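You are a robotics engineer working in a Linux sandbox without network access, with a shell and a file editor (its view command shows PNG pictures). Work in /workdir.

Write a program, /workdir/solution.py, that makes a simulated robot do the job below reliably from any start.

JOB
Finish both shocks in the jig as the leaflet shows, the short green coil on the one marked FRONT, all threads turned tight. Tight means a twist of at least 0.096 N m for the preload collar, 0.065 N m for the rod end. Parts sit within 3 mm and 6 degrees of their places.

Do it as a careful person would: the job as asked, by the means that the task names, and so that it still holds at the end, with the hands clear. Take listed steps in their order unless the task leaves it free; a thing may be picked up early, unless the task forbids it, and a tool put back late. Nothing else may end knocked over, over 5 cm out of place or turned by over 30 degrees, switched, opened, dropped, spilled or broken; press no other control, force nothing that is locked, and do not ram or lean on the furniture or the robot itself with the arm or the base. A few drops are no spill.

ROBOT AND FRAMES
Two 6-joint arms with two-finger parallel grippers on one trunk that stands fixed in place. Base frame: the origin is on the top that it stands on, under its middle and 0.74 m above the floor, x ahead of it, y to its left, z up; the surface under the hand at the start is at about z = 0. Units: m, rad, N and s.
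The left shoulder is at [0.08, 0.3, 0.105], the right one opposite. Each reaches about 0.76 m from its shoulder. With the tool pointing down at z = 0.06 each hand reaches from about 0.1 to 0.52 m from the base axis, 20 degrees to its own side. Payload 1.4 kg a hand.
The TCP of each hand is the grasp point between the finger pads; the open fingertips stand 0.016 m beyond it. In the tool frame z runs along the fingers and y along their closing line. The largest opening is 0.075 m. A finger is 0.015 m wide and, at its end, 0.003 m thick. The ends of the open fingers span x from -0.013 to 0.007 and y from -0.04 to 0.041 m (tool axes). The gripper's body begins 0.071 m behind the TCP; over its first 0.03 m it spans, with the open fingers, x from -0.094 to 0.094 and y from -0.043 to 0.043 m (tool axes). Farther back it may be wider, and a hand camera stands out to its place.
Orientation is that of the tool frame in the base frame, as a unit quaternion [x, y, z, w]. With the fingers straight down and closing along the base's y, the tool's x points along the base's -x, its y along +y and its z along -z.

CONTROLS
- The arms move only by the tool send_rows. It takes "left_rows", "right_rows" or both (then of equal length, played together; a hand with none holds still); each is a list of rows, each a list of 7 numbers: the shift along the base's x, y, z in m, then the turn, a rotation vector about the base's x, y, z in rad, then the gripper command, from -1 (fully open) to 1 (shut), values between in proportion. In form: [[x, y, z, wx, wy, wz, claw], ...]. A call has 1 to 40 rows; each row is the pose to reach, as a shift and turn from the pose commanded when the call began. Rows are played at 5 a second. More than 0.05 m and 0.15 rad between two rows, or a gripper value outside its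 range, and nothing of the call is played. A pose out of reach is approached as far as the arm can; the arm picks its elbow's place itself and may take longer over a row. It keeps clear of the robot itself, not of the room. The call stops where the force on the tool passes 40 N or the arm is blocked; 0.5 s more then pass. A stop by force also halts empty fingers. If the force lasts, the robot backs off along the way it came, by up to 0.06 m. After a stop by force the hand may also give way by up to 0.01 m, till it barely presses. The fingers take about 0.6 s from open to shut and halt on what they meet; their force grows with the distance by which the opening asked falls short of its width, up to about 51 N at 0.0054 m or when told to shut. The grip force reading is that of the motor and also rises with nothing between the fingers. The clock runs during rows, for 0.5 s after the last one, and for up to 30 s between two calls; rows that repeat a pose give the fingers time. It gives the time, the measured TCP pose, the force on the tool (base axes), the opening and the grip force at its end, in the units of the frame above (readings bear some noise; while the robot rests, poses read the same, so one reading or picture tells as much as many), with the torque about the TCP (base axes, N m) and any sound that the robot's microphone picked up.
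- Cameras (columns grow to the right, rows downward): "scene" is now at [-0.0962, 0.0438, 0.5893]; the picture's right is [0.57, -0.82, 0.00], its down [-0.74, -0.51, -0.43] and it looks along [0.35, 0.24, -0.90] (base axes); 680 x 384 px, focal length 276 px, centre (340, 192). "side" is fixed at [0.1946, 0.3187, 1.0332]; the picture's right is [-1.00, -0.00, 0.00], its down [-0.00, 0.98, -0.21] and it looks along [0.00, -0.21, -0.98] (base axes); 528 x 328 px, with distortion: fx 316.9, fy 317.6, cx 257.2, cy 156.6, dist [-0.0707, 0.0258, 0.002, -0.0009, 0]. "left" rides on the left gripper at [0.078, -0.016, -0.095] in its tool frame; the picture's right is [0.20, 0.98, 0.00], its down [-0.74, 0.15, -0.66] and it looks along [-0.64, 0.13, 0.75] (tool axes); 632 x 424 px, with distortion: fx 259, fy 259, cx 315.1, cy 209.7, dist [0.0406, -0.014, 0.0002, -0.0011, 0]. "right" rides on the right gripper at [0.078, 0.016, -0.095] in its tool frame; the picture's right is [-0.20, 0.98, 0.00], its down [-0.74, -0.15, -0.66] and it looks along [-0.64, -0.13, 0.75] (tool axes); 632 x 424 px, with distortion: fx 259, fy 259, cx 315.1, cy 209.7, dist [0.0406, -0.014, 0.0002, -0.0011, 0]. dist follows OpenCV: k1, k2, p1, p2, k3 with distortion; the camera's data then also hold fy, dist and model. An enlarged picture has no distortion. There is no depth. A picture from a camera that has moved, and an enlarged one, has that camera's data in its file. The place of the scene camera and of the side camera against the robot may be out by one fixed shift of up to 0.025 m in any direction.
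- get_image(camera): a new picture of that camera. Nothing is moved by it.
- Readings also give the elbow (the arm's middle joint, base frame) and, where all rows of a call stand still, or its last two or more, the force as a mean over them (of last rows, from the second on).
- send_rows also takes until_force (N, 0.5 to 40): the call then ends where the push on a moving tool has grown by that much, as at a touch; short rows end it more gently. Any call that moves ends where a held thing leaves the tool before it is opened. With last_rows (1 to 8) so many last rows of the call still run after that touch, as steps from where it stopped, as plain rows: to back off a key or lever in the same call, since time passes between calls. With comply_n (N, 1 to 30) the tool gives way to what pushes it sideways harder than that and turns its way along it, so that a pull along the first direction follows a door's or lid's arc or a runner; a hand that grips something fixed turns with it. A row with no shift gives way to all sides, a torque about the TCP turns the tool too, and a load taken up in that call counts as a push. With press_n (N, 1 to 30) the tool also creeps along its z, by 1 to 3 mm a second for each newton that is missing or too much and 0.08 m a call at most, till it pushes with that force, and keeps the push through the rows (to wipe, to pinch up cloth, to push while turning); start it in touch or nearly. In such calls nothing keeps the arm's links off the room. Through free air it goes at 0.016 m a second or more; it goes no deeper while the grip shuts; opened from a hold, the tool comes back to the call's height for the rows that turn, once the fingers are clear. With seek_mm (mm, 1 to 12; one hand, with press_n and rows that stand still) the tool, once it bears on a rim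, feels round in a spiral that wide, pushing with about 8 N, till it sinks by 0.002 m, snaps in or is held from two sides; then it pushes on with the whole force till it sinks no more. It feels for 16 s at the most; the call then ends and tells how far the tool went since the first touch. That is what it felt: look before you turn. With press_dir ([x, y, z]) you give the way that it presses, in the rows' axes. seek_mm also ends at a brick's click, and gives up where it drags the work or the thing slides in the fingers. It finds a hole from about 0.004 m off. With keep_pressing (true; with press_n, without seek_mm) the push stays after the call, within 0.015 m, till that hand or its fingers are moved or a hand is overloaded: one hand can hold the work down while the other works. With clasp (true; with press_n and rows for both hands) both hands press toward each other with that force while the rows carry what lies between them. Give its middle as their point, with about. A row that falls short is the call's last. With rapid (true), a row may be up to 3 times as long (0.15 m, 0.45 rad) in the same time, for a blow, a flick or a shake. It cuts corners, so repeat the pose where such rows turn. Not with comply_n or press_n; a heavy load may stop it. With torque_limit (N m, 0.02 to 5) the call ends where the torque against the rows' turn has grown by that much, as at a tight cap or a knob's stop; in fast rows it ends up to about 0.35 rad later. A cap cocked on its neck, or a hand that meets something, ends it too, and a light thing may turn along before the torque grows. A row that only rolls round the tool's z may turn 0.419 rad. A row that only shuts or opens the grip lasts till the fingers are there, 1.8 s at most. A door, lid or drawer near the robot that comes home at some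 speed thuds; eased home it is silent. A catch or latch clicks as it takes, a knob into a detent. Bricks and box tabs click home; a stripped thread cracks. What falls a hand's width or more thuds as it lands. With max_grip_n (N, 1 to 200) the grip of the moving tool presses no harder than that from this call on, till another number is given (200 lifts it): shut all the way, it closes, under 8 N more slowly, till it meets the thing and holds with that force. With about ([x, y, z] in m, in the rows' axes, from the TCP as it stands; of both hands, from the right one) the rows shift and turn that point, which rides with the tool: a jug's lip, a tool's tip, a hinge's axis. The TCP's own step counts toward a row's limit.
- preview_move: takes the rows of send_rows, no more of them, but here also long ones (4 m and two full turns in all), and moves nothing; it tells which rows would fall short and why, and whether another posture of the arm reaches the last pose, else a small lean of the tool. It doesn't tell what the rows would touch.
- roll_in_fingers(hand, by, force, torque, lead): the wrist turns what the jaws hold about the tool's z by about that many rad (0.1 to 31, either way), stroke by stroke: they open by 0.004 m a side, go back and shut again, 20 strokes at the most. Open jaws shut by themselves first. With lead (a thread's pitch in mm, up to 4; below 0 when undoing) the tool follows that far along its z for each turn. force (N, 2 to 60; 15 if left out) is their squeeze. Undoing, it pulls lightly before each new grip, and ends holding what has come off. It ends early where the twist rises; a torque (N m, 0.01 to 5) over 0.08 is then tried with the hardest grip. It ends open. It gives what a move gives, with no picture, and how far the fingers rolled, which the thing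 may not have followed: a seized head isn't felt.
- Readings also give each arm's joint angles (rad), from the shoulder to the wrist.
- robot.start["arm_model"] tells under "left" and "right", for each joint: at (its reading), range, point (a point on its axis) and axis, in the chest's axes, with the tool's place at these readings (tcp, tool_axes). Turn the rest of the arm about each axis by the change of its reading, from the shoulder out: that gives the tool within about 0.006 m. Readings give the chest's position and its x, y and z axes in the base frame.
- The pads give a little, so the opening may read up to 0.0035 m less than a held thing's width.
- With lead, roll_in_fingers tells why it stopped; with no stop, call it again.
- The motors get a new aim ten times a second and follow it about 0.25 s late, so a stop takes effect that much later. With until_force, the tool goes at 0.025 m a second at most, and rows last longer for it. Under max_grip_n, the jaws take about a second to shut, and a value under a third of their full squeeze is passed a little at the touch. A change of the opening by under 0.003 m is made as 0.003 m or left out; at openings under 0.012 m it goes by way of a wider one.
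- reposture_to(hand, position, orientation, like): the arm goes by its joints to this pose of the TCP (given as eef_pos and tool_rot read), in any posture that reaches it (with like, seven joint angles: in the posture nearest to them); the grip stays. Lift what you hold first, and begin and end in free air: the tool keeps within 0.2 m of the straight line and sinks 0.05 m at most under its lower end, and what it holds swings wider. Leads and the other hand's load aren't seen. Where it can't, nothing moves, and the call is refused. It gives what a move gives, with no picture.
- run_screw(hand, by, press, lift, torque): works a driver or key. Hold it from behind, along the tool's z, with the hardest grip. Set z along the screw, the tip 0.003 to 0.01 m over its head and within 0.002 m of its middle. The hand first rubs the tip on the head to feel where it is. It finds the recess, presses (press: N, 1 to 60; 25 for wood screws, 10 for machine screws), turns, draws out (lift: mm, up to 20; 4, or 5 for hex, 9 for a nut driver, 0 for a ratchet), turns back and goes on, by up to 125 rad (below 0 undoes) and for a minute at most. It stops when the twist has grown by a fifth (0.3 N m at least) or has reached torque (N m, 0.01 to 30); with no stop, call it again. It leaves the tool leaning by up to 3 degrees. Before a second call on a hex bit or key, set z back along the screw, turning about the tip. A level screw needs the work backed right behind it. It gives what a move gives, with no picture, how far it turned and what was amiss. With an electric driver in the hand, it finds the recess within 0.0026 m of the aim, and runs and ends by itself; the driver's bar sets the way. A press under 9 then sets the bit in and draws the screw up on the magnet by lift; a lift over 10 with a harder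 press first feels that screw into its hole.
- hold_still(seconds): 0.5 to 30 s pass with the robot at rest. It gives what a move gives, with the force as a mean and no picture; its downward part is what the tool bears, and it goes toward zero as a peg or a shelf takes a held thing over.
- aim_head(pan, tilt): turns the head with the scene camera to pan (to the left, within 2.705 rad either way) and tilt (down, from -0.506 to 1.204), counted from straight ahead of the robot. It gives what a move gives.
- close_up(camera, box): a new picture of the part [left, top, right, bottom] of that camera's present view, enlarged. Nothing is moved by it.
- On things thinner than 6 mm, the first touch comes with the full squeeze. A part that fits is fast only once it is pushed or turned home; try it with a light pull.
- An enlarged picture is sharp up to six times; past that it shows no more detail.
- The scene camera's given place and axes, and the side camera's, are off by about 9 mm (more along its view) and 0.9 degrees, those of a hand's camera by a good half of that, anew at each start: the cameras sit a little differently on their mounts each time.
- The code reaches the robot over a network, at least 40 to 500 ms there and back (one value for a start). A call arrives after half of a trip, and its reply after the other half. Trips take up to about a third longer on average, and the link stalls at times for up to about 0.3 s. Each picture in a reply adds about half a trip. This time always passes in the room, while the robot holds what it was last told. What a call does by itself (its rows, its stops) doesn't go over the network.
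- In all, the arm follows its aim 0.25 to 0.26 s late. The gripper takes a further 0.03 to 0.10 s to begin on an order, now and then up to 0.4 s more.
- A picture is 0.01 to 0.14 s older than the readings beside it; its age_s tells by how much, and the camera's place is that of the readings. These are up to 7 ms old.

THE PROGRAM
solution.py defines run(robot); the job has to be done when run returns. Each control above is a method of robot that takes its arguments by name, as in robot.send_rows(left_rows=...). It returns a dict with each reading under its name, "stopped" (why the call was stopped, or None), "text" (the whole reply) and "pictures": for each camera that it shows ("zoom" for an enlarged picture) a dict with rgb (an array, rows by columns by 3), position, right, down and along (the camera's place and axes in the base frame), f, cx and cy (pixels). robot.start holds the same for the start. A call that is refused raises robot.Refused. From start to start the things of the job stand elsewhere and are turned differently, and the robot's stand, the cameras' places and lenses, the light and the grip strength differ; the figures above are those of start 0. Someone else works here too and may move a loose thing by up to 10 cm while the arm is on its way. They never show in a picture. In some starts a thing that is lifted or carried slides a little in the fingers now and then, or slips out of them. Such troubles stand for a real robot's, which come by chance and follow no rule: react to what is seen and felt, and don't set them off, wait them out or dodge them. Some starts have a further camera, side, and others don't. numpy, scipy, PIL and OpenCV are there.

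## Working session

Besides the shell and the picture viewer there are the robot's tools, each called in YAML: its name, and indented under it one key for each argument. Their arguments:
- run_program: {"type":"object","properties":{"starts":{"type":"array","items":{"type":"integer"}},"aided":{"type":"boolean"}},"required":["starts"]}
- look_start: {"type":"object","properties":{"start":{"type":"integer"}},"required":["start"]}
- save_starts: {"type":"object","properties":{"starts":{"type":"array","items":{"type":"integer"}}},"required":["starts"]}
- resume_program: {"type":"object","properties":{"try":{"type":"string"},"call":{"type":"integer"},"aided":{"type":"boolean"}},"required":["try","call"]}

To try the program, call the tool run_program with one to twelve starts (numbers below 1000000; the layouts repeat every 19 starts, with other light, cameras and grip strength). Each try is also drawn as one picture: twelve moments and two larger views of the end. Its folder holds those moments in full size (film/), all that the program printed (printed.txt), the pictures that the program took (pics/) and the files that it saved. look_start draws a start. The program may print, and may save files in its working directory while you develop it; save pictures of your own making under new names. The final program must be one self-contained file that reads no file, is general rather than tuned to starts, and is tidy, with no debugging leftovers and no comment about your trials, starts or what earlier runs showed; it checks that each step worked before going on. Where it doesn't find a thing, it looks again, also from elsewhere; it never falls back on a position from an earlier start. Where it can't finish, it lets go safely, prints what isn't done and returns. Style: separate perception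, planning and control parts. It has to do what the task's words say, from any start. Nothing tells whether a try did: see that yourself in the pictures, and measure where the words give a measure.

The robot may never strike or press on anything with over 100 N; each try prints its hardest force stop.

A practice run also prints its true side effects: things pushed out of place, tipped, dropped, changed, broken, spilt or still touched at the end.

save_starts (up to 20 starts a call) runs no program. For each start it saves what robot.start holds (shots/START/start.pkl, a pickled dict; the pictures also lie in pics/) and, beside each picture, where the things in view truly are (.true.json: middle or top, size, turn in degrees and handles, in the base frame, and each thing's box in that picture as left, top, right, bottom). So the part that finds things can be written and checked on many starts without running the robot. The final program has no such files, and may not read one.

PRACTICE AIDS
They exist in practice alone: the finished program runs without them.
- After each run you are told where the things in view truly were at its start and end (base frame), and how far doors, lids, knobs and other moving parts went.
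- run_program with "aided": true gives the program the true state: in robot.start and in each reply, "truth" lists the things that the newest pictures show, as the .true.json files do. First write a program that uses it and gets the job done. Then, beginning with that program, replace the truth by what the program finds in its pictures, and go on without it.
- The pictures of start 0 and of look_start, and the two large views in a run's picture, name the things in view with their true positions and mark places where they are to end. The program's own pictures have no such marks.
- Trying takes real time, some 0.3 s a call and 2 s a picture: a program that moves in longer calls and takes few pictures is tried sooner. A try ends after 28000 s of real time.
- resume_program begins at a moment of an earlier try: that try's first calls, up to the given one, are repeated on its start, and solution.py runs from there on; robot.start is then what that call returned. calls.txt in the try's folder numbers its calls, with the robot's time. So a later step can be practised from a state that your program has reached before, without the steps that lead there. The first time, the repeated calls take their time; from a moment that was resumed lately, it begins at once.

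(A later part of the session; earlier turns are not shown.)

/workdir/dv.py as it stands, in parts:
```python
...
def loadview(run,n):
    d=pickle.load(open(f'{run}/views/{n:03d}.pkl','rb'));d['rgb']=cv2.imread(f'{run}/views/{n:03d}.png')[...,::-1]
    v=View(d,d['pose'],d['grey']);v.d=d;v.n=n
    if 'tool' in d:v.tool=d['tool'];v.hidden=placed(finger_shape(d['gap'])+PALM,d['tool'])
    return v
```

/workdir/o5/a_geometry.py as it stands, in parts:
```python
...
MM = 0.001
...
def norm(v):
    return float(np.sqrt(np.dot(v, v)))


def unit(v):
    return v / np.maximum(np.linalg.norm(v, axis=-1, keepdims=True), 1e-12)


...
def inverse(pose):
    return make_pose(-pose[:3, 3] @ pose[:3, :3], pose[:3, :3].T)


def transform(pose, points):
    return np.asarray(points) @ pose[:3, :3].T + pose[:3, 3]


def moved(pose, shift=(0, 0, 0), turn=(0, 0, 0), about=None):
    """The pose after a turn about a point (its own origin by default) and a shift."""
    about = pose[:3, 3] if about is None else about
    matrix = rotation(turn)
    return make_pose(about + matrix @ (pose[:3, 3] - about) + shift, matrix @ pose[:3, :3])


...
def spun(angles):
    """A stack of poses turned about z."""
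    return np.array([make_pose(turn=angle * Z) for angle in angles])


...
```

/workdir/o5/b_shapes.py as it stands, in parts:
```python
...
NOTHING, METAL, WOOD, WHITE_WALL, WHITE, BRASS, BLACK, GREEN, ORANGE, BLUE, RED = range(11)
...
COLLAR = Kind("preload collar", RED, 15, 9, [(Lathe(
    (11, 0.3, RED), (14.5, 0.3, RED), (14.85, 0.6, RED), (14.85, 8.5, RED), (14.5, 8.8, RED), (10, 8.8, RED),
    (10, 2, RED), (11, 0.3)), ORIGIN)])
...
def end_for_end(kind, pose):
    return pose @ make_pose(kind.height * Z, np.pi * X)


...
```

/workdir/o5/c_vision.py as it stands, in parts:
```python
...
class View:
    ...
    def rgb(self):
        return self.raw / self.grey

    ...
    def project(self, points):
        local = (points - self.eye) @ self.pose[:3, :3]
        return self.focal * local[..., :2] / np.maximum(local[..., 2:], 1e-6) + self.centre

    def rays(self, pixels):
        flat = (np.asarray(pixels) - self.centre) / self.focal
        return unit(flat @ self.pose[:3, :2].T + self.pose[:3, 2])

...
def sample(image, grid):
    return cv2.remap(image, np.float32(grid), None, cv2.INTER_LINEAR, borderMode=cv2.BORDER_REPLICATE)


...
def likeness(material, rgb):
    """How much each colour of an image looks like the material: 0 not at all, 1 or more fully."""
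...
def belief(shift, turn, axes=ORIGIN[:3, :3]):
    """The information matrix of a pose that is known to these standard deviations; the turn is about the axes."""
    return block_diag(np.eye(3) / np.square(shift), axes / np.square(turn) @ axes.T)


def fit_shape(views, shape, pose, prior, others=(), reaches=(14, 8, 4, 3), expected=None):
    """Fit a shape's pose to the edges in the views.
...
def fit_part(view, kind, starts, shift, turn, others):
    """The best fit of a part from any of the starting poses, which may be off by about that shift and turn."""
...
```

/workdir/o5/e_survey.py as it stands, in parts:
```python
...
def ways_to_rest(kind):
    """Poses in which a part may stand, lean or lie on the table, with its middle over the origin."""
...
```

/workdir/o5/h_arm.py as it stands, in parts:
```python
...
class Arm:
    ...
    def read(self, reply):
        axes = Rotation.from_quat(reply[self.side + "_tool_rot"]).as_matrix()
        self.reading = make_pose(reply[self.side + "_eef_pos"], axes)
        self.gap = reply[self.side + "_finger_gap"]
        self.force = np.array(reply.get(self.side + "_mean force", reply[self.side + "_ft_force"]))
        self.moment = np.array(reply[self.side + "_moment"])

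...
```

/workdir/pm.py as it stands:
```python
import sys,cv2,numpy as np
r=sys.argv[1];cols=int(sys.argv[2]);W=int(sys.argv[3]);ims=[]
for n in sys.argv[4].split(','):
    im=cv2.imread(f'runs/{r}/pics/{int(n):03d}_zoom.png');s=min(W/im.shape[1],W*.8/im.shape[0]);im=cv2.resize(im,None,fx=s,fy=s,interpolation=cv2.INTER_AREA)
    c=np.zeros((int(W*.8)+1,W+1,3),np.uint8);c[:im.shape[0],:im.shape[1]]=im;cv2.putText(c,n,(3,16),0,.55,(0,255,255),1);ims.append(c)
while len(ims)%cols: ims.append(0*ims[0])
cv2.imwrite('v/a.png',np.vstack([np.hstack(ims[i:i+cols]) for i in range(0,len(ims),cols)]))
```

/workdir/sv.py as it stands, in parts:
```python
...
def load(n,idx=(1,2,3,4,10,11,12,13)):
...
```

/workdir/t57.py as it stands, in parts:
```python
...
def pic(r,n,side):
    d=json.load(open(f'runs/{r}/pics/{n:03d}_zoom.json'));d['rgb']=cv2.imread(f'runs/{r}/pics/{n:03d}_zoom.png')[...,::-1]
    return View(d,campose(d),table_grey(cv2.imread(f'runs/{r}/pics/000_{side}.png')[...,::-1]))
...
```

View /workdir/v/a.png

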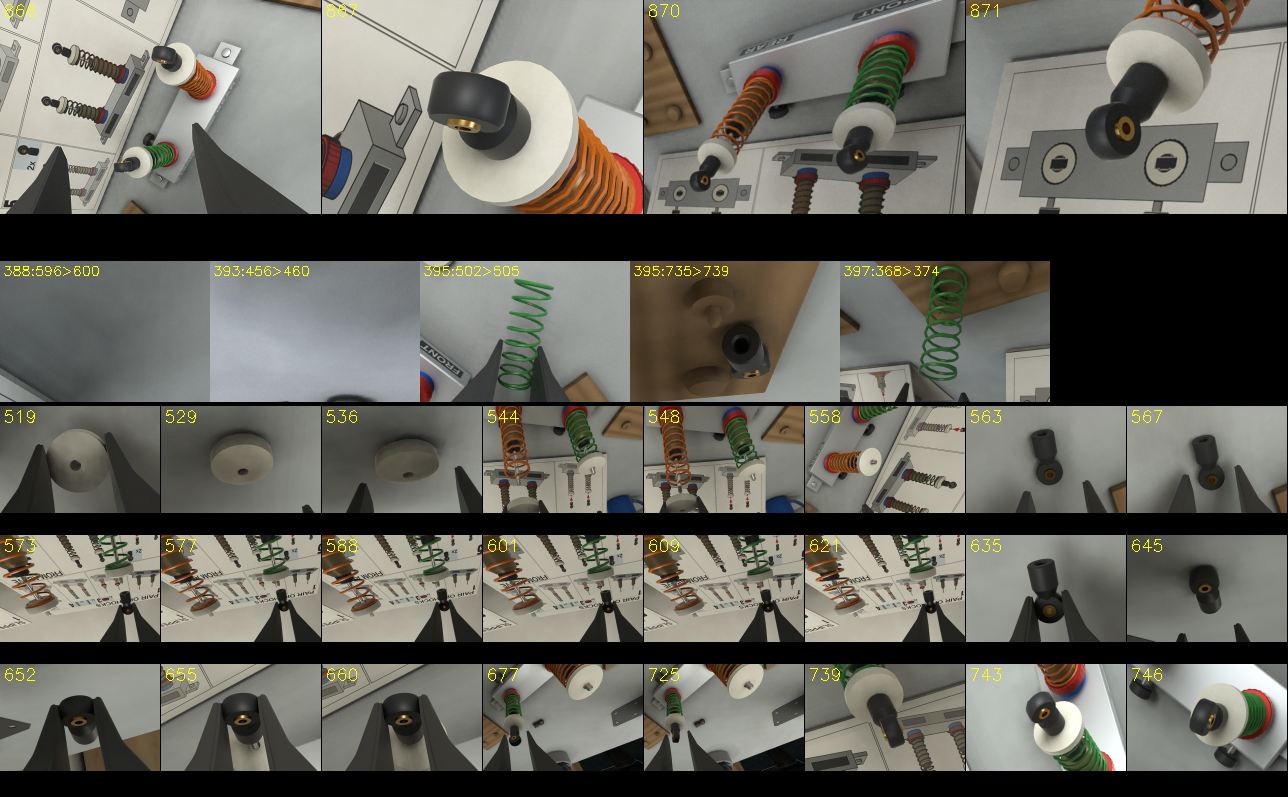

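run_program:
  starts: [382,383,384,386,387,389,391,5705,19013,57015,190010,760008]
  aided: false

```text
start 382: the program ran to its end; ended at 1385 s after 666 calls; force stops 0; side effects: none; picture: runs/049_start382/film.png
truly, at the start (base frame, m): short green coil middle [0.252, -0.039, 0.026], turned 162.0 degrees; spring cup middle [0.253, 0.159, 0.009], turned -144.0 degrees; long orange coil middle [0.26, 0.386, 0.042], turned -141.0 degrees; spring cup middle [0.052, 0.067, 0.006], turned 66.0 degrees; preload collar middle [0.33, -0.179, 0.005], turned 10.0 degrees; rod end middle [0.352, -0.17, 0.006], turned 3.0 degrees; preload collar middle [0.172, -0.008, 0.005], turned 87.0 degrees; rod end middle [0.334, -0.09, 0.006], turned 63.0 degrees; stripped gear middle [0.259, -0.285, 0.02], turned -90.0 degrees; leaflet middle [0.497, 0.076, 0.133], turned -84.0 degrees; peg board middle [0.235, 0.238, 0.01], turned -90.0 degrees; gear board middle [0.215, -0.285, 0.011], turned -90.0 degrees; peg board middle [0.22, -0.122, 0.01], turned -85.0 degrees; leaflet middle [0.485, -0.449, 0.133], turned -91.0 degrees; new gear middle [0.171, -0.285, 0.02], turned -90.0 degrees; mug middle [0.52, 0.45, 0.048], turned 130.0 degrees
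truly, at the end (base frame, m): short green coil middle [0.255, 0.102, 0.075], turned -58.0 degrees; spring cup middle [0.255, 0.102, 0.112], turned 174.0 degrees; long orange coil middle [0.255, 0.018, 0.083], turned 96.0 degrees; spring cup middle [0.255, 0.018, 0.128], turned -149.0 degrees; preload collar middle [0.255, 0.102, 0.036], turned 49.0 degrees; rod end middle [0.255, 0.102, 0.132], turned 74.0 degrees; preload collar middle [0.255, 0.018, 0.036], turned 3.0 degrees; rod end middle [0.255, 0.018, 0.148], turned 140.0 degrees; stripped gear middle [0.259, -0.285, 0.02], turned -90.0 degrees; gear board middle [0.215, -0.285, 0.011], turned -90.0 degrees; new gear middle [0.171, -0.285, 0.02], turned -90.0 degrees; peg board middle [0.235, 0.238, 0.01], turned -90.0 degrees; leaflet middle [0.485, -0.449, 0.133], turned -91.0 degrees; peg board middle [0.22, -0.123, 0.01], turned -86.0 degrees; mug middle [0.52, 0.45, 0.048], turned 130.0 degrees; leaflet middle [0.497, 0.076, 0.133], turned -84.0 degrees
Both shocks are finished.

start 383: the program ran to its end; ended at 1651 s after 701 calls; force stops 0; side effects: none; picture: runs/049_start383/film.png
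truly, at the start (base frame, m): short green coil middle [0.381, -0.086, 0.013], turned -162.0 degrees; spring cup middle [0.355, 0.053, 0.006], turned 141.0 degrees; long orange coil middle [0.346, 0.117, 0.013], turned 149.0 degrees; spring cup middle [0.108, -0.102, 0.006], turned -45.0 degrees; preload collar middle [0.167, -0.064, 0.005], turned -82.0 degrees; rod end middle [0.187, 0.015, 0.006], turned -177.0 degrees; preload collar middle [0.319, -0.058, 0.005], turned 124.0 degrees; rod end middle [0.134, 0.116, 0.006], turned 46.0 degrees; mug middle [0.52, 0.4, 0.048], turned 130.0 degrees; stripped gear middle [0.259, -0.335, 0.02], turned -90.0 degrees; peg board middle [0.235, -0.168, 0.01], turned -90.0 degrees; peg board middle [0.235, 0.188, 0.01], turned -90.0 degrees; gear board middle [0.215, -0.335, 0.011], turned -90.0 degrees; new gear middle [0.171, -0.335, 0.02], turned -90.0 degrees; leaflet middle [0.514, 0.028, 0.133], turned -86.0 degrees; leaflet middle [0.479, -0.5, 0.133], turned -90.0 degrees
truly, at the end (base frame, m): short green coil middle [0.255, 0.052, 0.075], turned -26.0 degrees; spring cup middle [0.255, 0.052, 0.112], turned -162.0 degrees; long orange coil middle [0.255, -0.032, 0.083], turned 23.0 degrees; spring cup middle [0.255, -0.032, 0.128], turned 38.0 degrees; preload collar middle [0.255, 0.052, 0.036], turned -32.0 degrees; rod end middle [0.255, 0.052, 0.132], turned -65.0 degrees; preload collar middle [0.255, -0.032, 0.036], turned 74.0 degrees; rod end middle [0.255, -0.032, 0.148], turned 61.0 degrees; gear board middle [0.215, -0.335, 0.011], turned -90.0 degrees; new gear middle [0.171, -0.335, 0.02], turned -90.0 degrees; peg board middle [0.235, 0.188, 0.01], turned -90.0 degrees; peg board middle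 [0.235, -0.168, 0.01], turned -90.0 degrees; leaflet middle [0.479, -0.5, 0.133], turned -90.0 degrees; mug middle [0.52, 0.4, 0.048], turned 130.0 degrees; leaflet middle [0.514, 0.028, 0.133], turned -86.0 degrees; scrap tray middle [0.282, -0.67, 0.012], turned -90.0 degrees
Both shocks are finished.

start 384: the program ran to its end; ended at 1645 s after 677 calls; force stops 0; side effects: none; picture: runs/049_start384/film.png
truly, at the start (base frame, m): short green coil middle [0.294, -0.04, 0.013], turned -56.0 degrees; spring cup middle [0.225, 0.038, 0.006], turned -104.0 degrees; long orange coil middle [0.332, 0.389, 0.013], turned -14.0 degrees; spring cup middle [0.165, 0.162, 0.006], turned -77.0 degrees; preload collar middle [0.393, -0.149, 0.005], turned -112.0 degrees; rod end middle [0.374, -0.008, 0.006], turned -106.0 degrees; preload collar middle [0.214, 0.109, 0.005], turned 24.0 degrees; rod end middle [0.26, 0.051, 0.006], turned 6.0 degrees; stripped gear middle [0.309, -0.235, 0.02], turned -90.0 degrees; leaflet middle [0.529, -0.4, 0.133], turned -90.0 degrees; peg board middle [0.269, 0.294, 0.01], turned -104.0 degrees; gear board middle [0.265, -0.235, 0.011], turned -90.0 degrees; leaflet middle [0.533, 0.145, 0.133], turned -94.0 degrees; new gear middle [0.221, -0.235, 0.02], turned -90.0 degrees; mug middle [0.57, 0.5, 0.048], turned 130.0 degrees; scrap tray middle [0.332, -0.57, 0.012], turned -90.0 degrees
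truly, at the end (base frame, m): short green coil middle [0.306, 0.152, 0.075], turned -57.0 degrees; spring cup middle [0.305, 0.152, 0.112], turned -125.0 degrees; long orange coil middle [0.305, 0.068, 0.083], turned 162.0 degrees; spring cup middle [0.305, 0.069, 0.128], turned -159.0 degrees; preload collar middle [0.305, 0.152, 0.036], turned -62.0 degrees; rod end middle [0.305, 0.152, 0.132], turned -52.0 degrees; preload collar middle [0.305, 0.068, 0.036], turned -35.0 degrees; rod end middle [0.305, 0.068, 0.148], turned 58.0 degrees; peg board middle [0.269, 0.294, 0.01], turned -104.0 degrees; stripped gear middle [0.309, -0.235, 0.02], turned -90.0 degrees; new gear middle [0.221, -0.235, 0.02], turned -90.0 degrees; gear board middle [0.265, -0.235, 0.011], turned -90.0 degrees; leaflet middle [0.529, -0.4, 0.133], turned -90.0 degrees; scrap tray middle [0.332, -0.57, 0.012], turned -90.0 degrees; leaflet middle [0.533, 0.145, 0.133], turned -94.0 degrees; peg board middle [0.189, -0.075, 0.01], turned -121.0 degrees
Both shocks are finished.

start 386: the program ran to its end; ended at 1809 s after 778 calls; force stops 0; side effects: none; picture: runs/049_start386/film.png
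truly, at the start (base frame, m): short green coil middle [0.23, -0.138, 0.042], turned -79.0 degrees; spring cup middle [0.349, -0.126, 0.006], turned 154.0 degrees; long orange coil middle [0.307, 0.175, 0.05], turned -117.0 degrees; spring cup middle [0.313, 0.301, 0.006], turned -99.0 degrees; preload collar middle [0.252, 0.009, 0.005], turned 72.0 degrees; rod end middle [0.344, -0.01, 0.006], turned 35.0 degrees; preload collar middle [0.177, 0.214, 0.005], turned -10.0 degrees; rod end middle [0.366, 0.235, 0.006], turned 89.0 degrees; stripped gear middle [0.309, -0.335, 0.02], turned -90.0 degrees; gear board middle [0.265, -0.335, 0.011], turned -90.0 degrees; peg board middle [0.285, 0.188, 0.01], turned -90.0 degrees; new gear middle [0.221, -0.335, 0.02], turned -90.0 degrees; mug middle [0.57, 0.4, 0.048], turned 130.0 degrees; leaflet middle [0.529, -0.5, 0.133], turned -90.0 degrees; peg board middle [0.198, -0.172, 0.01], turned -79.0 degrees; leaflet middle [0.534, -0.008, 0.133], turned -87.0 degrees
truly, at the end (base frame, m): short green coil middle [0.305, 0.052, 0.075], turned -68.0 degrees; spring cup middle [0.305, 0.052, 0.112], turned 151.0 degrees; long orange coil middle [0.305, -0.032, 0.083], turned -109.0 degrees; spring cup middle [0.305, -0.032, 0.128], turned -73.0 degrees; preload collar middle [0.305, 0.052, 0.036], turned 72.0 degrees; rod end middle [0.305, -0.032, 0.148], turned 159.0 degrees; preload collar middle [0.305, -0.032, 0.036], turned -101.0 degrees; rod end middle [0.305, 0.052, 0.132], turned 66.0 degrees; stripped gear middle [0.309, -0.335, 0.02], turned -90.0 degrees; new gear middle [0.221, -0.335, 0.02], turned -90.0 degrees; gear board middle [0.265, -0.335, 0.011], turned -90.0 degrees; peg board middle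 [0.285, 0.188, 0.01], turned -90.0 degrees; peg board middle [0.198, -0.172, 0.01], turned -79.0 degrees; leaflet middle [0.529, -0.5, 0.133], turned -90.0 degrees; mug middle [0.57, 0.4, 0.048], turned 130.0 degrees; scrap tray middle [0.332, -0.67, 0.012], turned -90.0 degrees
REAR rod end: the hand is held up; trying again
Both shocks are finished.

start 387: the program ran to its end; ended at 1537 s after 721 calls; force stops 0; side effects: none; picture: runs/049_start387/film.png
truly, at the start (base frame, m): short green coil middle [0.316, -0.135, 0.042], turned -99.0 degrees; spring cup middle [0.237, -0.136, 0.017], turned 179.0 degrees; long orange coil middle [0.223, 0.166, 0.05], turned -119.0 degrees; spring cup middle [0.153, -0.056, 0.006], turned 157.0 degrees; preload collar middle [0.143, -0.143, 0.005], turned 51.0 degrees; rod end middle [0.216, -0.27, 0.006], turned 16.0 degrees; preload collar middle [0.355, 0.149, 0.005], turned -34.0 degrees; rod end middle [0.281, 0.277, 0.006], turned 0.0 degrees; stripped gear middle [0.309, -0.335, 0.02], turned -90.0 degrees; gear board middle [0.265, -0.335, 0.011], turned -90.0 degrees; new gear middle [0.221, -0.335, 0.02], turned -90.0 degrees; mug middle [0.57, 0.4, 0.048], turned 130.0 degrees; peg board middle [0.274, -0.155, 0.01], turned -99.0 degrees; leaflet middle [0.529, -0.5, 0.133], turned -90.0 degrees; peg board middle [0.177, 0.161, 0.01], turned -119.0 degrees; leaflet middle [0.535, 0.02, 0.133], turned -100.0 degrees
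truly, at the end (base frame, m): short green coil middle [0.306, 0.052, 0.075], turned -104.0 degrees; spring cup middle [0.305, -0.032, 0.128], turned -101.0 degrees; long orange coil middle [0.306, -0.032, 0.083], turned -112.0 degrees; spring cup middle [0.305, 0.051, 0.112], turned -101.0 degrees; preload collar middle [0.305, 0.052, 0.036], turned 178.0 degrees; rod end middle [0.305, -0.032, 0.148], turned 80.0 degrees; preload collar middle [0.305, -0.032, 0.037], turned -102.0 degrees; rod end middle [0.305, 0.052, 0.132], turned -80.0 degrees; stripped gear middle [0.309, -0.335, 0.02], turned -90.0 degrees; new gear middle [0.221, -0.335, 0.02], turned -90.0 degrees; gear board middle [0.265, -0.335, 0.011], turned -90.0 degrees; peg board middle [0.274, -0.155, 0.01], turned -99.0 degrees; peg board middle [0.177, 0.16, 0.01], turned -120.0 degrees; leaflet middle [0.529, -0.5, 0.133], turned -90.0 degrees; mug middle [0.57, 0.4, 0.048], turned 130.0 degrees; scrap tray middle [0.332, -0.67, 0.012], turned -90.0 degrees
Both shocks are finished.

start 389: the program ran to its end; ended at 1538 s after 748 calls; force stops 0; side effects: none; picture: runs/049_start389/film.png
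truly, at the start (base frame, m): short green coil middle [0.344, -0.115, 0.034], turned -143.0 degrees; spring cup middle [0.384, -0.248, 0.006], turned -101.0 degrees; long orange coil middle [0.385, 0.171, 0.05], turned 52.0 degrees; spring cup middle [0.194, 0.102, 0.006], turned -91.0 degrees; preload collar middle [0.222, -0.093, 0.005], turned 98.0 degrees; rod end middle [0.081, -0.132, 0.006], turned -5.0 degrees; preload collar middle [0.225, 0.012, 0.005], turned 130.0 degrees; rod end middle [0.265, -0.04, 0.006], turned 24.0 degrees; stripped gear middle [0.309, -0.385, 0.02], turned -90.0 degrees; peg board middle [0.332, 0.185, 0.01], turned -115.0 degrees; peg board middle [0.285, -0.218, 0.01], turned -90.0 degrees; gear board middle [0.265, -0.385, 0.011], turned -90.0 degrees; mug middle [0.57, 0.35, 0.048], turned 130.0 degrees; new gear middle [0.221, -0.385, 0.02], turned -90.0 degrees; leaflet middle [0.529, -0.55, 0.133], turned -90.0 degrees; leaflet middle [0.549, 0.007, 0.133], turned -89.0 degrees
truly, at the end (base frame, m): short green coil middle [0.305, 0.002, 0.075], turned -104.0 degrees; spring cup middle [0.305, -0.081, 0.128], turned -33.0 degrees; long orange coil middle [0.306, -0.082, 0.083], turned 84.0 degrees; spring cup middle [0.306, 0.002, 0.112], turned -179.0 degrees; preload collar middle [0.305, -0.082, 0.036], turned 96.0 degrees; rod end middle [0.305, 0.002, 0.132], turned -177.0 degrees; preload collar middle [0.305, 0.002, 0.036], turned 164.0 degrees; rod end middle [0.305, -0.082, 0.148], turned 143.0 degrees; stripped gear middle [0.309, -0.385, 0.02], turned -90.0 degrees; new gear middle [0.221, -0.385, 0.02], turned -90.0 degrees; gear board middle [0.265, -0.385, 0.011], turned -90.0 degrees; peg board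 middle [0.285, -0.218, 0.01], turned -90.0 degrees; peg board middle [0.332, 0.185, 0.01], turned -114.0 degrees; leaflet middle [0.529, -0.55, 0.133], turned -90.0 degrees; mug middle [0.57, 0.35, 0.048], turned 130.0 degrees; leaflet middle [0.549, 0.007, 0.133], turned -89.0 degrees
REAR rod end: the hand is held up; trying again
Both shocks are finished.

start 391: the program ran to its end; ended at 1879 s after 851 calls; force stops 0; side effects: none; picture: runs/049_start391/film.png
truly, at the start (base frame, m): short green coil middle [0.323, -0.141, 0.042], turned -90.0 degrees; spring cup middle [0.388, -0.05, 0.006], turned -89.0 degrees; long orange coil middle [0.241, 0.114, 0.05], turned -50.0 degrees; spring cup middle [0.213, 0.343, 0.006], turned -76.0 degrees; preload collar middle [0.1, -0.14, 0.005], turned 41.0 degrees; rod end middle [0.183, -0.039, 0.006], turned 83.0 degrees; preload collar middle [0.393, 0.11, 0.005], turned -67.0 degrees; rod end middle [0.169, -0.138, 0.006], turned 50.0 degrees; stripped gear middle [0.309, -0.335, 0.02], turned -90.0 degrees; gear board middle [0.265, -0.335, 0.011], turned -90.0 degrees; peg board middle [0.285, -0.168, 0.01], turned -90.0 degrees; new gear middle [0.221, -0.335, 0.02], turned -90.0 degrees; mug middle [0.57, 0.4, 0.048], turned 130.0 degrees; leaflet middle [0.529, -0.5, 0.133], turned -90.0 degrees; leaflet middle [0.546, 0.081, 0.133], turned -94.0 degrees; peg board middle [0.208, 0.073, 0.01], turned -106.0 degrees
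truly, at the end (base frame, m): short green coil middle [0.305, 0.052, 0.075], turned -68.0 degrees; spring cup middle [0.305, 0.051, 0.112], turned -34.0 degrees; long orange coil middle [0.306, -0.032, 0.083], turned 134.0 degrees; spring cup middle [0.306, -0.032, 0.128], turned 139.0 degrees; preload collar middle [0.305, -0.032, 0.036], turned 127.0 degrees; rod end middle [0.305, -0.032, 0.148], turned -4.0 degrees; preload collar middle [0.305, 0.052, 0.036], turned -48.0 degrees; rod end middle [0.305, 0.052, 0.132], turned 51.0 degrees; stripped gear middle [0.309, -0.335, 0.02], turned -90.0 degrees; new gear middle [0.221, -0.335, 0.02], turned -90.0 degrees; gear board middle [0.265, -0.335, 0.011], turned -90.0 degrees; peg board middle [0.284, -0.167, 0.01], turned -89.0 degrees; leaflet middle [0.529, -0.5, 0.133], turned -90.0 degrees; peg board middle [0.208, 0.073, 0.01], turned -106.0 degrees; mug middle [0.57, 0.4, 0.048], turned 130.0 degrees; leaflet middle [0.546, 0.081, 0.133], turned -94.0 degrees
REAR preload collar: the hand is held up; trying again
Both shocks are finished.

start 5705: the program ran to its end; ended at 1604 s after 752 calls; force stops 0; side effects: none; picture: runs/049_start5705/film.png
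truly, at the start (base frame, m): short green coil middle [0.301, -0.211, 0.042], turned -78.0 degrees; spring cup middle [0.148, -0.252, 0.006], turned 17.0 degrees; long orange coil middle [0.21, 0.186, 0.042], turned -85.0 degrees; spring cup middle [0.115, -0.109, 0.006], turned -169.0 degrees; preload collar middle [0.302, -0.352, 0.005], turned -33.0 degrees; rod end middle [0.353, -0.345, 0.006], turned 163.0 degrees; preload collar middle [0.262, -0.063, 0.005], turned 70.0 degrees; rod end middle [0.196, -0.046, 0.006], turned -13.0 degrees; peg board middle [0.273, -0.256, 0.01], turned -96.0 degrees; stripped gear middle [0.309, -0.435, 0.02], turned -90.0 degrees; mug middle [0.57, 0.3, 0.048], turned 130.0 degrees; leaflet middle [0.514, -0.112, 0.133], turned -80.0 degrees; gear board middle [0.265, -0.435, 0.011], turned -90.0 degrees; peg board middle [0.285, 0.088, 0.01], turned -90.0 degrees; leaflet middle [0.529, -0.6, 0.133], turned -90.0 degrees
truly, at the end (base frame, m): short green coil middle [0.305, -0.048, 0.075], turned -34.0 degrees; spring cup middle [0.305, -0.132, 0.128], turned 173.0 degrees; long orange coil middle [0.305, -0.132, 0.083], turned -140.0 degrees; spring cup middle [0.305, -0.048, 0.112], turned -48.0 degrees; preload collar middle [0.305, -0.048, 0.036], turned -51.0 degrees; rod end middle [0.305, -0.132, 0.148], turned 125.0 degrees; preload collar middle [0.305, -0.132, 0.036], turned 30.0 degrees; rod end middle [0.305, -0.048, 0.132], turned 14.0 degrees; stripped gear middle [0.309, -0.435, 0.02], turned -90.0 degrees; peg board middle [0.273, -0.256, 0.01], turned -96.0 degrees; new gear middle [0.221, -0.435, 0.02], turned -90.0 degrees; gear board middle [0.265, -0.435, 0.011], turned -90.0 degrees; peg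 board middle [0.285, 0.088, 0.01], turned -90.0 degrees; mug middle [0.57, 0.3, 0.048], turned 130.0 degrees; leaflet middle [0.514, -0.112, 0.133], turned -80.0 degrees; leaflet middle [0.529, -0.6, 0.133], turned -90.0 degrees
REAR spring cup: no free path; trying again
REAR spring cup: out of reach; trying again
REAR spring cup: out of reach; trying again
Both shocks are finished.

start 19013: the program ran to its end; ended at 1439 s after 656 calls; force stops 0; side effects: none; picture: runs/049_start19013/film.png
truly, at the start (base frame, m): short green coil middle [0.247, -0.088, 0.034], turned 3.0 degrees; spring cup middle [0.137, -0.14, 0.006], turned -113.0 degrees; long orange coil middle [0.424, 0.158, 0.013], turned 163.0 degrees; spring cup middle [0.174, -0.086, 0.006], turned 118.0 degrees; preload collar middle [0.391, -0.204, 0.005], turned -172.0 degrees; rod end middle [0.369, -0.012, 0.006], turned -29.0 degrees; preload collar middle [0.48, 0.175, 0.005], turned -8.0 degrees; rod end middle [0.141, 0.175, 0.006], turned -30.0 degrees; peg board middle [0.285, -0.268, 0.01], turned -90.0 degrees; mug middle [0.57, 0.3, 0.048], turned 130.0 degrees; stripped gear middle [0.309, -0.435, 0.02], turned -90.0 degrees; gear board middle [0.265, -0.435, 0.011], turned -90.0 degrees; peg board middle [0.295, 0.079, 0.01], turned -100.0 degrees; leaflet middle [0.556, -0.072, 0.133], turned -87.0 degrees; leaflet middle [0.529, -0.6, 0.133], turned -90.0 degrees
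truly, at the end (base frame, m): short green coil middle [0.305, -0.047, 0.075], turned -17.0 degrees; spring cup middle [0.305, -0.132, 0.128], turned -17.0 degrees; long orange coil middle [0.305, -0.132, 0.083], turned -136.0 degrees; spring cup middle [0.305, -0.048, 0.112], turned -146.0 degrees; preload collar middle [0.305, -0.048, 0.036], turned -123.0 degrees; rod end middle [0.305, -0.132, 0.148], turned 60.0 degrees; preload collar middle [0.305, -0.132, 0.037], turned -99.0 degrees; rod end middle [0.305, -0.048, 0.132], turned 2.0 degrees; peg board middle [0.285, -0.268, 0.01], turned -90.0 degrees; stripped gear middle [0.309, -0.435, 0.02], turned -90.0 degrees; new gear middle [0.221, -0.435, 0.02], turned -90.0 degrees; gear board middle [0.265, -0.435, 0.011], turned -90.0 degrees; peg board middle [0.295, 0.079, 0.01], turned -100.0 degrees; mug middle [0.57, 0.3, 0.048], turned 130.0 degrees; leaflet middle [0.529, -0.6, 0.133], turned -90.0 degrees; leaflet middle [0.556, -0.072, 0.133], turned -87.0 degrees
FRONT preload collar: the preload collar is not where it was; trying again
Both shocks are finished.

start 57015: the program ran to its end; ended at 1726 s after 793 calls; force stops 0; side effects: none; picture: runs/049_start57015/film.png
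truly, at the start (base frame, m): short green coil middle [0.343, -0.208, 0.013], turned -116.0 degrees; spring cup middle [0.153, -0.253, 0.006], turned -130.0 degrees; long orange coil middle [0.351, 0.2, 0.042], turned 129.0 degrees; spring cup middle [0.215, -0.102, 0.006], turned -132.0 degrees; preload collar middle [0.225, -0.224, 0.009], turned -49.0 degrees; rod end middle [0.396, -0.359, 0.006], turned -57.0 degrees; preload collar middle [0.186, 0.236, 0.005], turned -81.0 degrees; peg board middle [0.286, -0.281, 0.01], turned -87.0 degrees; stripped gear middle [0.309, -0.435, 0.02], turned -90.0 degrees; gear board middle [0.265, -0.435, 0.011], turned -90.0 degrees; new gear middle [0.221, -0.435, 0.02], turned -90.0 degrees; mug middle [0.57, 0.3, 0.048], turned 130.0 degrees; leaflet middle [0.472, -0.102, 0.133], turned -88.0 degrees; peg board middle [0.27, 0.102, 0.01], turned -96.0 degrees; leaflet middle [0.529, -0.6, 0.133], turned -90.0 degrees
truly, at the end (base frame, m): short green coil middle [0.305, -0.048, 0.075], turned -117.0 degrees; spring cup middle [0.305, -0.132, 0.128], turned -58.0 degrees; long orange coil middle [0.306, -0.132, 0.083], turned 41.0 degrees; spring cup middle [0.305, -0.048, 0.112], turned -155.0 degrees; preload collar middle [0.305, -0.048, 0.036], turned -161.0 degrees; rod end middle [0.305, -0.048, 0.132], turned 10.0 degrees; preload collar middle [0.305, -0.132, 0.037], turned -23.0 degrees; rod end middle [0.305, -0.132, 0.148], turned 38.0 degrees; peg board middle [0.286, -0.281, 0.01], turned -87.0 degrees; stripped gear middle [0.309, -0.435, 0.02], turned -90.0 degrees; new gear middle [0.221, -0.435, 0.02], turned -90.0 degrees; gear board middle [0.265, -0.435, 0.011], turned -90.0 degrees; peg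 board middle [0.27, 0.102, 0.01], turned -96.0 degrees; leaflet middle [0.472, -0.102, 0.133], turned -88.0 degrees; mug middle [0.57, 0.3, 0.048], turned 130.0 degrees; leaflet middle [0.529, -0.6, 0.133], turned -90.0 degrees
REAR spring cup: out of reach; trying again
REAR spring cup: no free path; trying again
REAR spring cup: no free path; trying again
Both shocks are finished.

start 190010: the program ran to its end; ended at 1580 s after 711 calls; force stops 0; side effects: none; picture: runs/049_start190010/film.png
truly, at the start (base frame, m): short green coil middle [0.26, -0.109, 0.02], turned -157.0 degrees; spring cup middle [0.383, -0.257, 0.006], turned -136.0 degrees; long orange coil middle [0.401, 0.13, 0.013], turned -26.0 degrees; spring cup middle [0.409, 0.076, 0.006], turned -170.0 degrees; preload collar middle [0.141, -0.068, 0.005], turned 158.0 degrees; rod end middle [0.393, -0.121, 0.006], turned 168.0 degrees; preload collar middle [0.257, 0.036, 0.005], turned 130.0 degrees; rod end middle [0.46, 0.288, 0.006], turned 169.0 degrees; stripped gear middle [0.309, -0.335, 0.02], turned -90.0 degrees; gear board middle [0.265, -0.335, 0.011], turned -90.0 degrees; peg board middle [0.285, 0.188, 0.01], turned -90.0 degrees; peg board middle [0.285, -0.168, 0.01], turned -90.0 degrees; new gear middle [0.221, -0.335, 0.02], turned -90.0 degrees; mug middle [0.57, 0.4, 0.048], turned 130.0 degrees; leaflet middle [0.529, -0.5, 0.133], turned -90.0 degrees; leaflet middle [0.55, 0.029, 0.133], turned -85.0 degrees
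truly, at the end (base frame, m): short green coil middle [0.305, 0.052, 0.075], turned -87.0 degrees; spring cup middle [0.305, -0.033, 0.128], turned -93.0 degrees; long orange coil middle [0.305, -0.033, 0.083], turned 147.0 degrees; spring cup middle [0.305, 0.052, 0.112], turned -162.0 degrees; preload collar middle [0.305, 0.052, 0.036], turned 176.0 degrees; rod end middle [0.305, 0.052, 0.132], turned -68.0 degrees; preload collar middle [0.305, -0.032, 0.036], turned 129.0 degrees; rod end middle [0.305, -0.032, 0.148], turned 155.0 degrees; stripped gear middle [0.309, -0.335, 0.02], turned -90.0 degrees; new gear middle [0.221, -0.335, 0.02], turned -90.0 degrees; gear board middle [0.265, -0.335, 0.011], turned -90.0 degrees; peg board middle [0.285, 0.188, 0.01], turned -90.0 degrees; peg board middle [0.285, -0.168, 0.01], turned -90.0 degrees; leaflet middle [0.529, -0.5, 0.133], turned -90.0 degrees; mug middle [0.57, 0.4, 0.048], turned 130.0 degrees; scrap tray middle [0.332, -0.67, 0.012], turned -90.0 degrees
FRONT preload collar: the preload collar is not where it was; trying again
Both shocks are finished.

start 760008: the program ran to its end; ended at 1612 s after 748 calls; force stops 0; side effects: none; picture: runs/049_start760008/film.png
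truly, at the start (base frame, m): short green coil middle [0.409, 0.054, 0.034], turned -83.0 degrees; spring cup middle [0.097, -0.153, 0.006], turned -165.0 degrees; long orange coil middle [0.378, 0.425, 0.042], turned 145.0 degrees; spring cup middle [0.262, 0.082, 0.006], turned 157.0 degrees; preload collar middle [0.217, 0.143, 0.005], turned -93.0 degrees; rod end middle [0.111, -0.083, 0.006], turned 177.0 degrees; preload collar middle [0.183, 0.224, 0.005], turned -173.0 degrees; rod end middle [0.413, 0.133, 0.006], turned 160.0 degrees; stripped gear middle [0.309, -0.235, 0.02], turned -90.0 degrees; peg board middle [0.285, 0.288, 0.01], turned -90.0 degrees; leaflet middle [0.529, -0.4, 0.133], turned -90.0 degrees; gear board middle [0.265, -0.235, 0.011], turned -90.0 degrees; new gear middle [0.221, -0.235, 0.02], turned -90.0 degrees; leaflet middle [0.558, 0.107, 0.133], turned -95.0 degrees; mug middle [0.57, 0.5, 0.048], turned 130.0 degrees; peg board middle [0.285, -0.068, 0.01], turned -90.0 degrees
truly, at the end (base frame, m): short green coil middle [0.305, 0.152, 0.075], turned -34.0 degrees; spring cup middle [0.305, 0.152, 0.112], turned -19.0 degrees; long orange coil middle [0.305, 0.068, 0.083], turned 52.0 degrees; spring cup middle [0.305, 0.068, 0.128], turned 40.0 degrees; preload collar middle [0.305, 0.152, 0.036], turned -153.0 degrees; rod end middle [0.305, 0.068, 0.148], turned 0.0 degrees; preload collar middle [0.305, 0.068, 0.036], turned 135.0 degrees; rod end middle [0.305, 0.152, 0.132], turned -50.0 degrees; peg board middle [0.285, 0.288, 0.01], turned -90.0 degrees; stripped gear middle [0.309, -0.235, 0.02], turned -90.0 degrees; new gear middle [0.221, -0.235, 0.02], turned -90.0 degrees; gear board middle [0.265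, -0.235, 0.011], turned -90.0 degrees; leaflet middle [0.529, -0.4, 0.133], turned -90.0 degrees; scrap tray middle [0.332, -0.57, 0.012], turned -90.0 degrees; peg board middle [0.285, -0.068, 0.01], turned -90.0 degrees; clutch board middle [0.205, -0.605, 0.011], turned -90.0 degrees
Both shocks are finished.
```

```bash
cd /workdir; cmp solution.py runs/049_start391/solution.py && cmp solution.py runs/048_start380/solution.py && echo identical
grep -l "trying again" runs/04[89]_*/printed.txt | wc -l; cat runs/04[89]_*/printed.txt | sed 's/^[^:]*: //' | sort | uniq -c
L=$(python3 - <<'E'
import glob,json
F=sorted(glob.glob('runs/049_start391/pics/*_zoom.json'));o=[]
for f in F:
    n=int(f.split('/')[-1][:3]);d=json.load(open(f))
    if n>105 and d['f']>450 and (not o or n-o[-1]>5):o.append(n)
print(','.join(map(str,o[:70])))
E
); python3 pm.py 049_start391 10 130 $L
```

```text
identical
12
     24 Both shocks are finished.
      4 no free path; trying again
      4 out of reach; trying again
      5 the hand is held up; trying again
      2 the preload collar is not where it was; trying again
      1 the rod end does not go on; trying again
      2 the rod end is not where it was; trying again
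      1 the spring cup is not where it was; trying again
```

View /workdir/v/a.png

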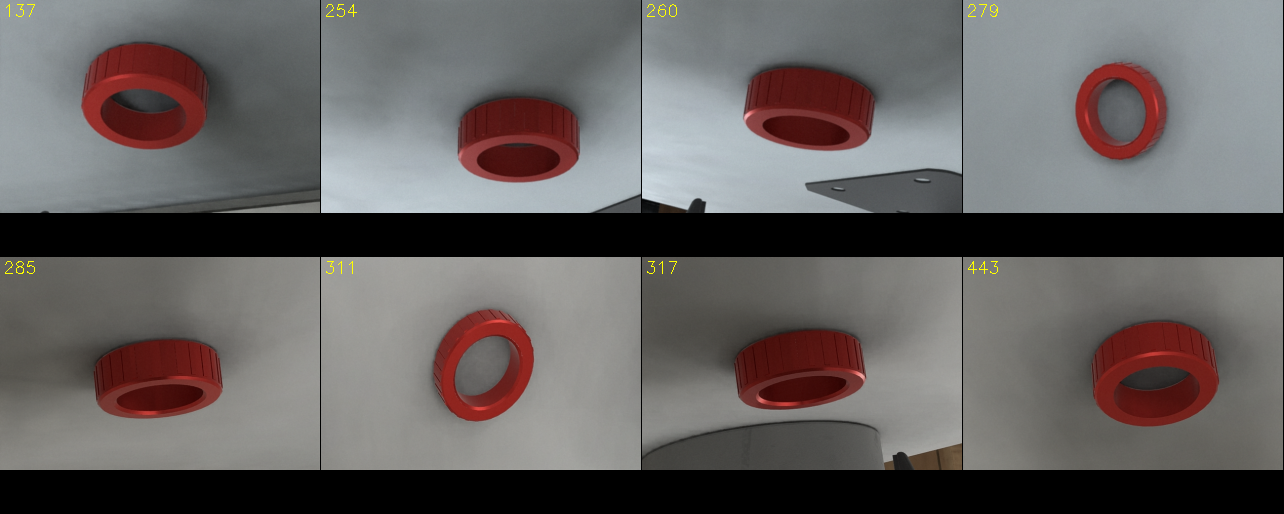

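```bash
cd /workdir; cp solution.py final_v2.py; grep -n -A6 "def is_overturned" src/*.py; grep -n "is_overturned" src/*.py; grep -n -A22 "def resting_pose" src/*.py | cut -d- -f3-; ls runs/049_start391/pics | grep zoom.png | sed 's/_zoom.png//' | awk '$1>80&&$1<345' | tr '\n' ' '; python3 pm.py 049_start391 4 320 137,254,260,279,285,311,317,443
```

```text
src/g_task.py:24:    def is_overturned(self):
src/g_task.py-25-        return self.kind in RINGS and self.pose[2, 2] < 0.7
src/g_task.py-26-
src/g_task.py-27-
src/g_task.py-28-class Scene:
src/g_task.py-29-    """Where everything is believed to be."""
src/g_task.py-30-
src/g_task.py:24:    def is_overturned(self):
src/g_task.py:128:    if part.is_overturned:
src/i_job.py:491:            elif not (arm.pick.part.is_overturned and self.set_upright(arm)):
src/g_task.py:169:def resting_pose(kind, pose, share):
    """The part, turned by a share of the way from pose to how it would rest, on the table at the origin."""
    axis = pose[:3, 2]
    if abs(axis[2]) > 0.7:
        turn = swing(axis, np.sign(axis[2]) * Z)
    elif kind is ROD_END and abs(pose[2, 1]) > 0.6:
        turn = swing(np.sign(pose[2, 1]) * pose[:3, 1], Z + 0.14 * unit(axis * (1, 1, 0)))
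    else:
        turn = swing(axis, axis * (1, 1, 0))
    rest = make_pose(turn=rotation(share * turn) @ pose[:3, :3]) @ make_pose(-kind.height / 2 * Z)
    return moved(rest, -lowest_point(kind, rest) * Z)


def table_grid(near, far, aside, step):
    return np.array(list(itertools.product(np.arange(near, far, step), np.arange(-aside, aside + MM, step), [5 * MM])))


class Pick:
    """A planned grip on a part, the way up from it, and whether the part can be mounted without a new grip."""

    def __init__(self, score, arm, part, pose, tool, way, opening, direct):
        self.score, self.arm, self.part, self.pose = score, arm, part, pose
        self.tool, self.way, self.opening, self.direct = tool, way, opening, direct
081 084 086 088 089 090 091 092 093 094 095 100 101 102 103 104 107 108 109 113 114 115 117 118 119 120 121 123 124 128 129 130 132 133 137 139 143 149 151 152 157 158 167 172 199 225 248 249 254 258 260 262 269 278 279 285 288 291 296 297 310 311 315 317 319 325 335 336 342 
```

View /workdir/v/a.png

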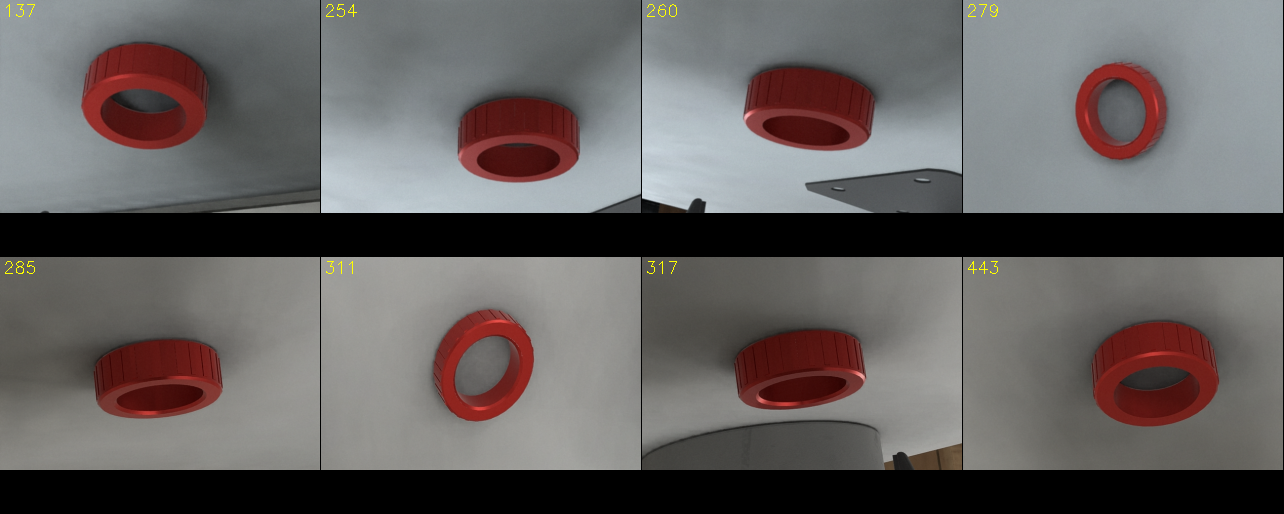

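```bash
cd /workdir
cat > t61.py <<'E'
__name__='x';exec(open('t57.py').read())
D=[]
for f in sorted(glob.glob('runs/0[34]*/views/*.fit')):
    for name,P,sup in pickle.load(open(f,'rb'))[-1:]:
        if 'collar' in name and sup>.6 and P[2,3]<.03:
            r=f.split('/views')[0];n=int(f[-7:-4]);v=loadview(r,n)
            if 'tool' in v.d and v.d['gap']<.032: continue
            D.append((r[5:]+':%d'%n,('v',r,n),P))
for n in (137,139,143,254,258,260,262,279,285,288,291,311,315,317,319,365,372,387,393,400,414,420,434,443,449):
    v=pic('049_start391',n,'left');m=likeness(RED,v.rgb)>.5;y,x=np.nonzero(m);(c,(a,b),_)=cv2.minAreaRect(np.c_[x,y]);d=.0305*v.focal/max(a,b)
    st=[moved(P,v.eye+k*d*v.rays(np.array(c))-transform(P,4.5*MM*Z)) for k in (1,1.15) for P in ways_to_rest(COLLAR)[:1 if not 340<n<430 else None]]
    f=fit_part(v,COLLAR,st,12*MM,.25,[]);f=fit_part(v,COLLAR,[f.pose],12*MM,.25,[]);D.append(('391:%d'%n,('p','049_start391',n,'left'),f.pose));print(n,round(f.support,2),end=' | ')
pickle.dump(D,open('collars.pkl','wb'));print(len(D))
E
python3 t61.py; cat > t62.py <<'E'
__name__='x';exec(open('t57.py').read())
D=pickle.load(open('collars.pkl','rb'))
def get(k): return loadview(*k[1:]) if k[0]=='v' else pic(*k[1:])
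RING=spun(np.arange(64)*np.pi/32)[:,:3,0]
def cue(v,P):
    eye=transform(inverse(P),v.eye);level=(8.8 if eye[2]>0 else .3)*MM
    R=np.arange(9,13.6,.25)
    red=sample(cv2.GaussianBlur(v.rgb[...,0],(0,0),.7),v.project(transform(P,R[:,None,None]*MM*RING+level*Z)))
    return red,np.degrees(np.arcsin(abs(unit(eye)[2]))),MM*v.focal/norm(eye)
if 1:
    O=[]
    for name,k,P in D:
        v=get(k);red,el,ppm=cue(v,P);a=fit_shape([v],COLLAR.shape,P,belief(3*MM,.1),(),(6,3,3));b=fit_shape([v],COLLAR.shape,end_for_end(COLLAR,P),belief(3*MM,.1),(),(6,3,3))
        O.append((name,k,P,red,el,ppm,a.support,b.support))
    pickle.dump(O,open('collars2.pkl','wb'))
    S=[(np.median(np.abs(np.log(o[3][6]/o[3][10:13].mean(0)))),o) for o in O];S.sort(key=lambda s:-s[0])
    for s,o in S[:45]: print('%-20s %.3f el%3.0f ppm%4.1f z%+.1f sup %.2f %.2f'%(o[0],s,o[4],o[5],o[2][2,2],o[6],o[7]))
    print(np.percentile([s for s,_ in S],[10,50,75,90]).round(3).tolist())
E
python3 t62.py
```

```text
137 0.89 | 139 0.89 | 143 0.85 | 254 0.81 | 258 0.89 | 260 0.92 | 262 0.6 | 279 0.65 | 285 0.93 | 288 0.88 | 291 0.67 | 311 0.62 | 315 0.88 | 317 0.92 | 319 0.64 | 365 0.78 | 372 0.86 | 387 0.71 | 393 0.8 | 400 0.85 | 414 0.8 | 420 0.65 | 434 0.59 | 443 0.93 | 449 0.92 | 898
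033_start45:521      0.391 el 32 ppm 8.0 z+1.0 sup 0.82 0.77
033_start45:519      0.349 el 36 ppm 7.7 z+1.0 sup 0.71 0.84
033_start51:286      0.335 el 55 ppm 6.0 z-1.0 sup 0.75 0.60
033_start45:377      0.334 el 70 ppm 5.8 z-1.0 sup 0.85 0.72
033_start45:517      0.310 el 38 ppm 7.3 z+1.0 sup 0.73 0.85
032_start45:326      0.295 el 31 ppm 8.8 z+0.0 sup 0.91 0.68
032_start45:318      0.292 el 31 ppm 8.9 z+0.0 sup 0.91 0.68
391:311              0.287 el 57 ppm 5.4 z+1.0 sup 0.62 0.77
033_start51:300      0.279 el 50 ppm 7.0 z+1.0 sup 0.62 0.83
032_start45:321      0.269 el 27 ppm 8.8 z+0.0 sup 0.90 0.72
032_start45:324      0.264 el 28 ppm 8.8 z+0.0 sup 0.90 0.72
033_start53:243      0.263 el 19 ppm 8.4 z+1.0 sup 0.61 0.61
033_start51:303      0.263 el 47 ppm 7.1 z+1.0 sup 0.64 0.87
032_start44:379      0.249 el 29 ppm 8.3 z+0.0 sup 0.85 0.68
033_start51:305      0.243 el 42 ppm 7.6 z+1.0 sup 0.65 0.87
391:434              0.232 el 86 ppm 5.5 z+1.0 sup 0.60 0.62
033_start45:401      0.230 el 52 ppm 5.9 z-1.0 sup 0.69 0.56
032_start44:372      0.224 el 26 ppm 8.2 z+0.0 sup 0.88 0.72
039_start57:248      0.222 el 21 ppm 8.9 z+1.0 sup 0.74 0.75
032_start44:377      0.221 el 26 ppm 8.0 z+0.0 sup 0.87 0.73
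032_start45:316      0.218 el 32 ppm 8.5 z+0.0 sup 0.74 0.90
031_start53:90       0.218 el 69 ppm 4.0 z+0.9 sup 0.82 0.68
032_start44:375      0.211 el 26 ppm 8.0 z+0.0 sup 0.89 0.72
391:315              0.203 el 25 ppm 7.8 z+1.0 sup 0.87 0.89
033_start51:272      0.190 el 47 ppm 7.6 z+0.0 sup 0.78 0.58
032_start53:351      0.188 el 31 ppm 8.6 z+0.0 sup 0.94 0.73
033_start51:265      0.186 el 16 ppm 6.1 z+0.0 sup 0.67 0.67
032_start45:314      0.185 el 32 ppm 8.6 z+0.0 sup 0.71 0.93
391:317              0.184 el 20 ppm 8.1 z+1.0 sup 0.93 0.92
033_start51:268      0.184 el 41 ppm 7.6 z+0.0 sup 0.85 0.62
033_start45:382      0.184 el 24 ppm 7.6 z-1.0 sup 0.85 0.87
033_start45:385      0.183 el 21 ppm 7.7 z-1.0 sup 0.88 0.89
039_start101:89      0.174 el 88 ppm 3.9 z+1.0 sup 0.65 0.67
033_start51:270      0.173 el 43 ppm 7.5 z+0.0 sup 0.83 0.62
033_start44:456      0.172 el 32 ppm 8.7 z+0.0 sup 0.91 0.72
033_start44:251      0.169 el 32 ppm 8.4 z+0.0 sup 0.91 0.70
033_start53:265      0.168 el 31 ppm 9.2 z+0.0 sup 0.90 0.66
044_start76:187      0.167 el 20 ppm 8.8 z+0.9 sup 0.91 0.80
032_start53:347      0.166 el 28 ppm 8.4 z+0.0 sup 0.92 0.74
032_start53:349      0.164 el 28 ppm 8.6 z+0.0 sup 0.93 0.73
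391:279              0.163 el 70 ppm 5.5 z+1.0 sup 0.65 0.71
032_start45:71       0.162 el 56 ppm 4.5 z+1.0 sup 0.77 0.62
032_start45:209      0.156 el 88 ppm 4.6 z+1.0 sup 0.64 0.61
031_start45:71       0.152 el 56 ppm 4.5 z+1.0 sup 0.77 0.62
045_start177:77      0.151 el 59 ppm 3.8 z+1.0 sup 0.73 0.55
[0.027, 0.062, 0.086, 0.112]
```

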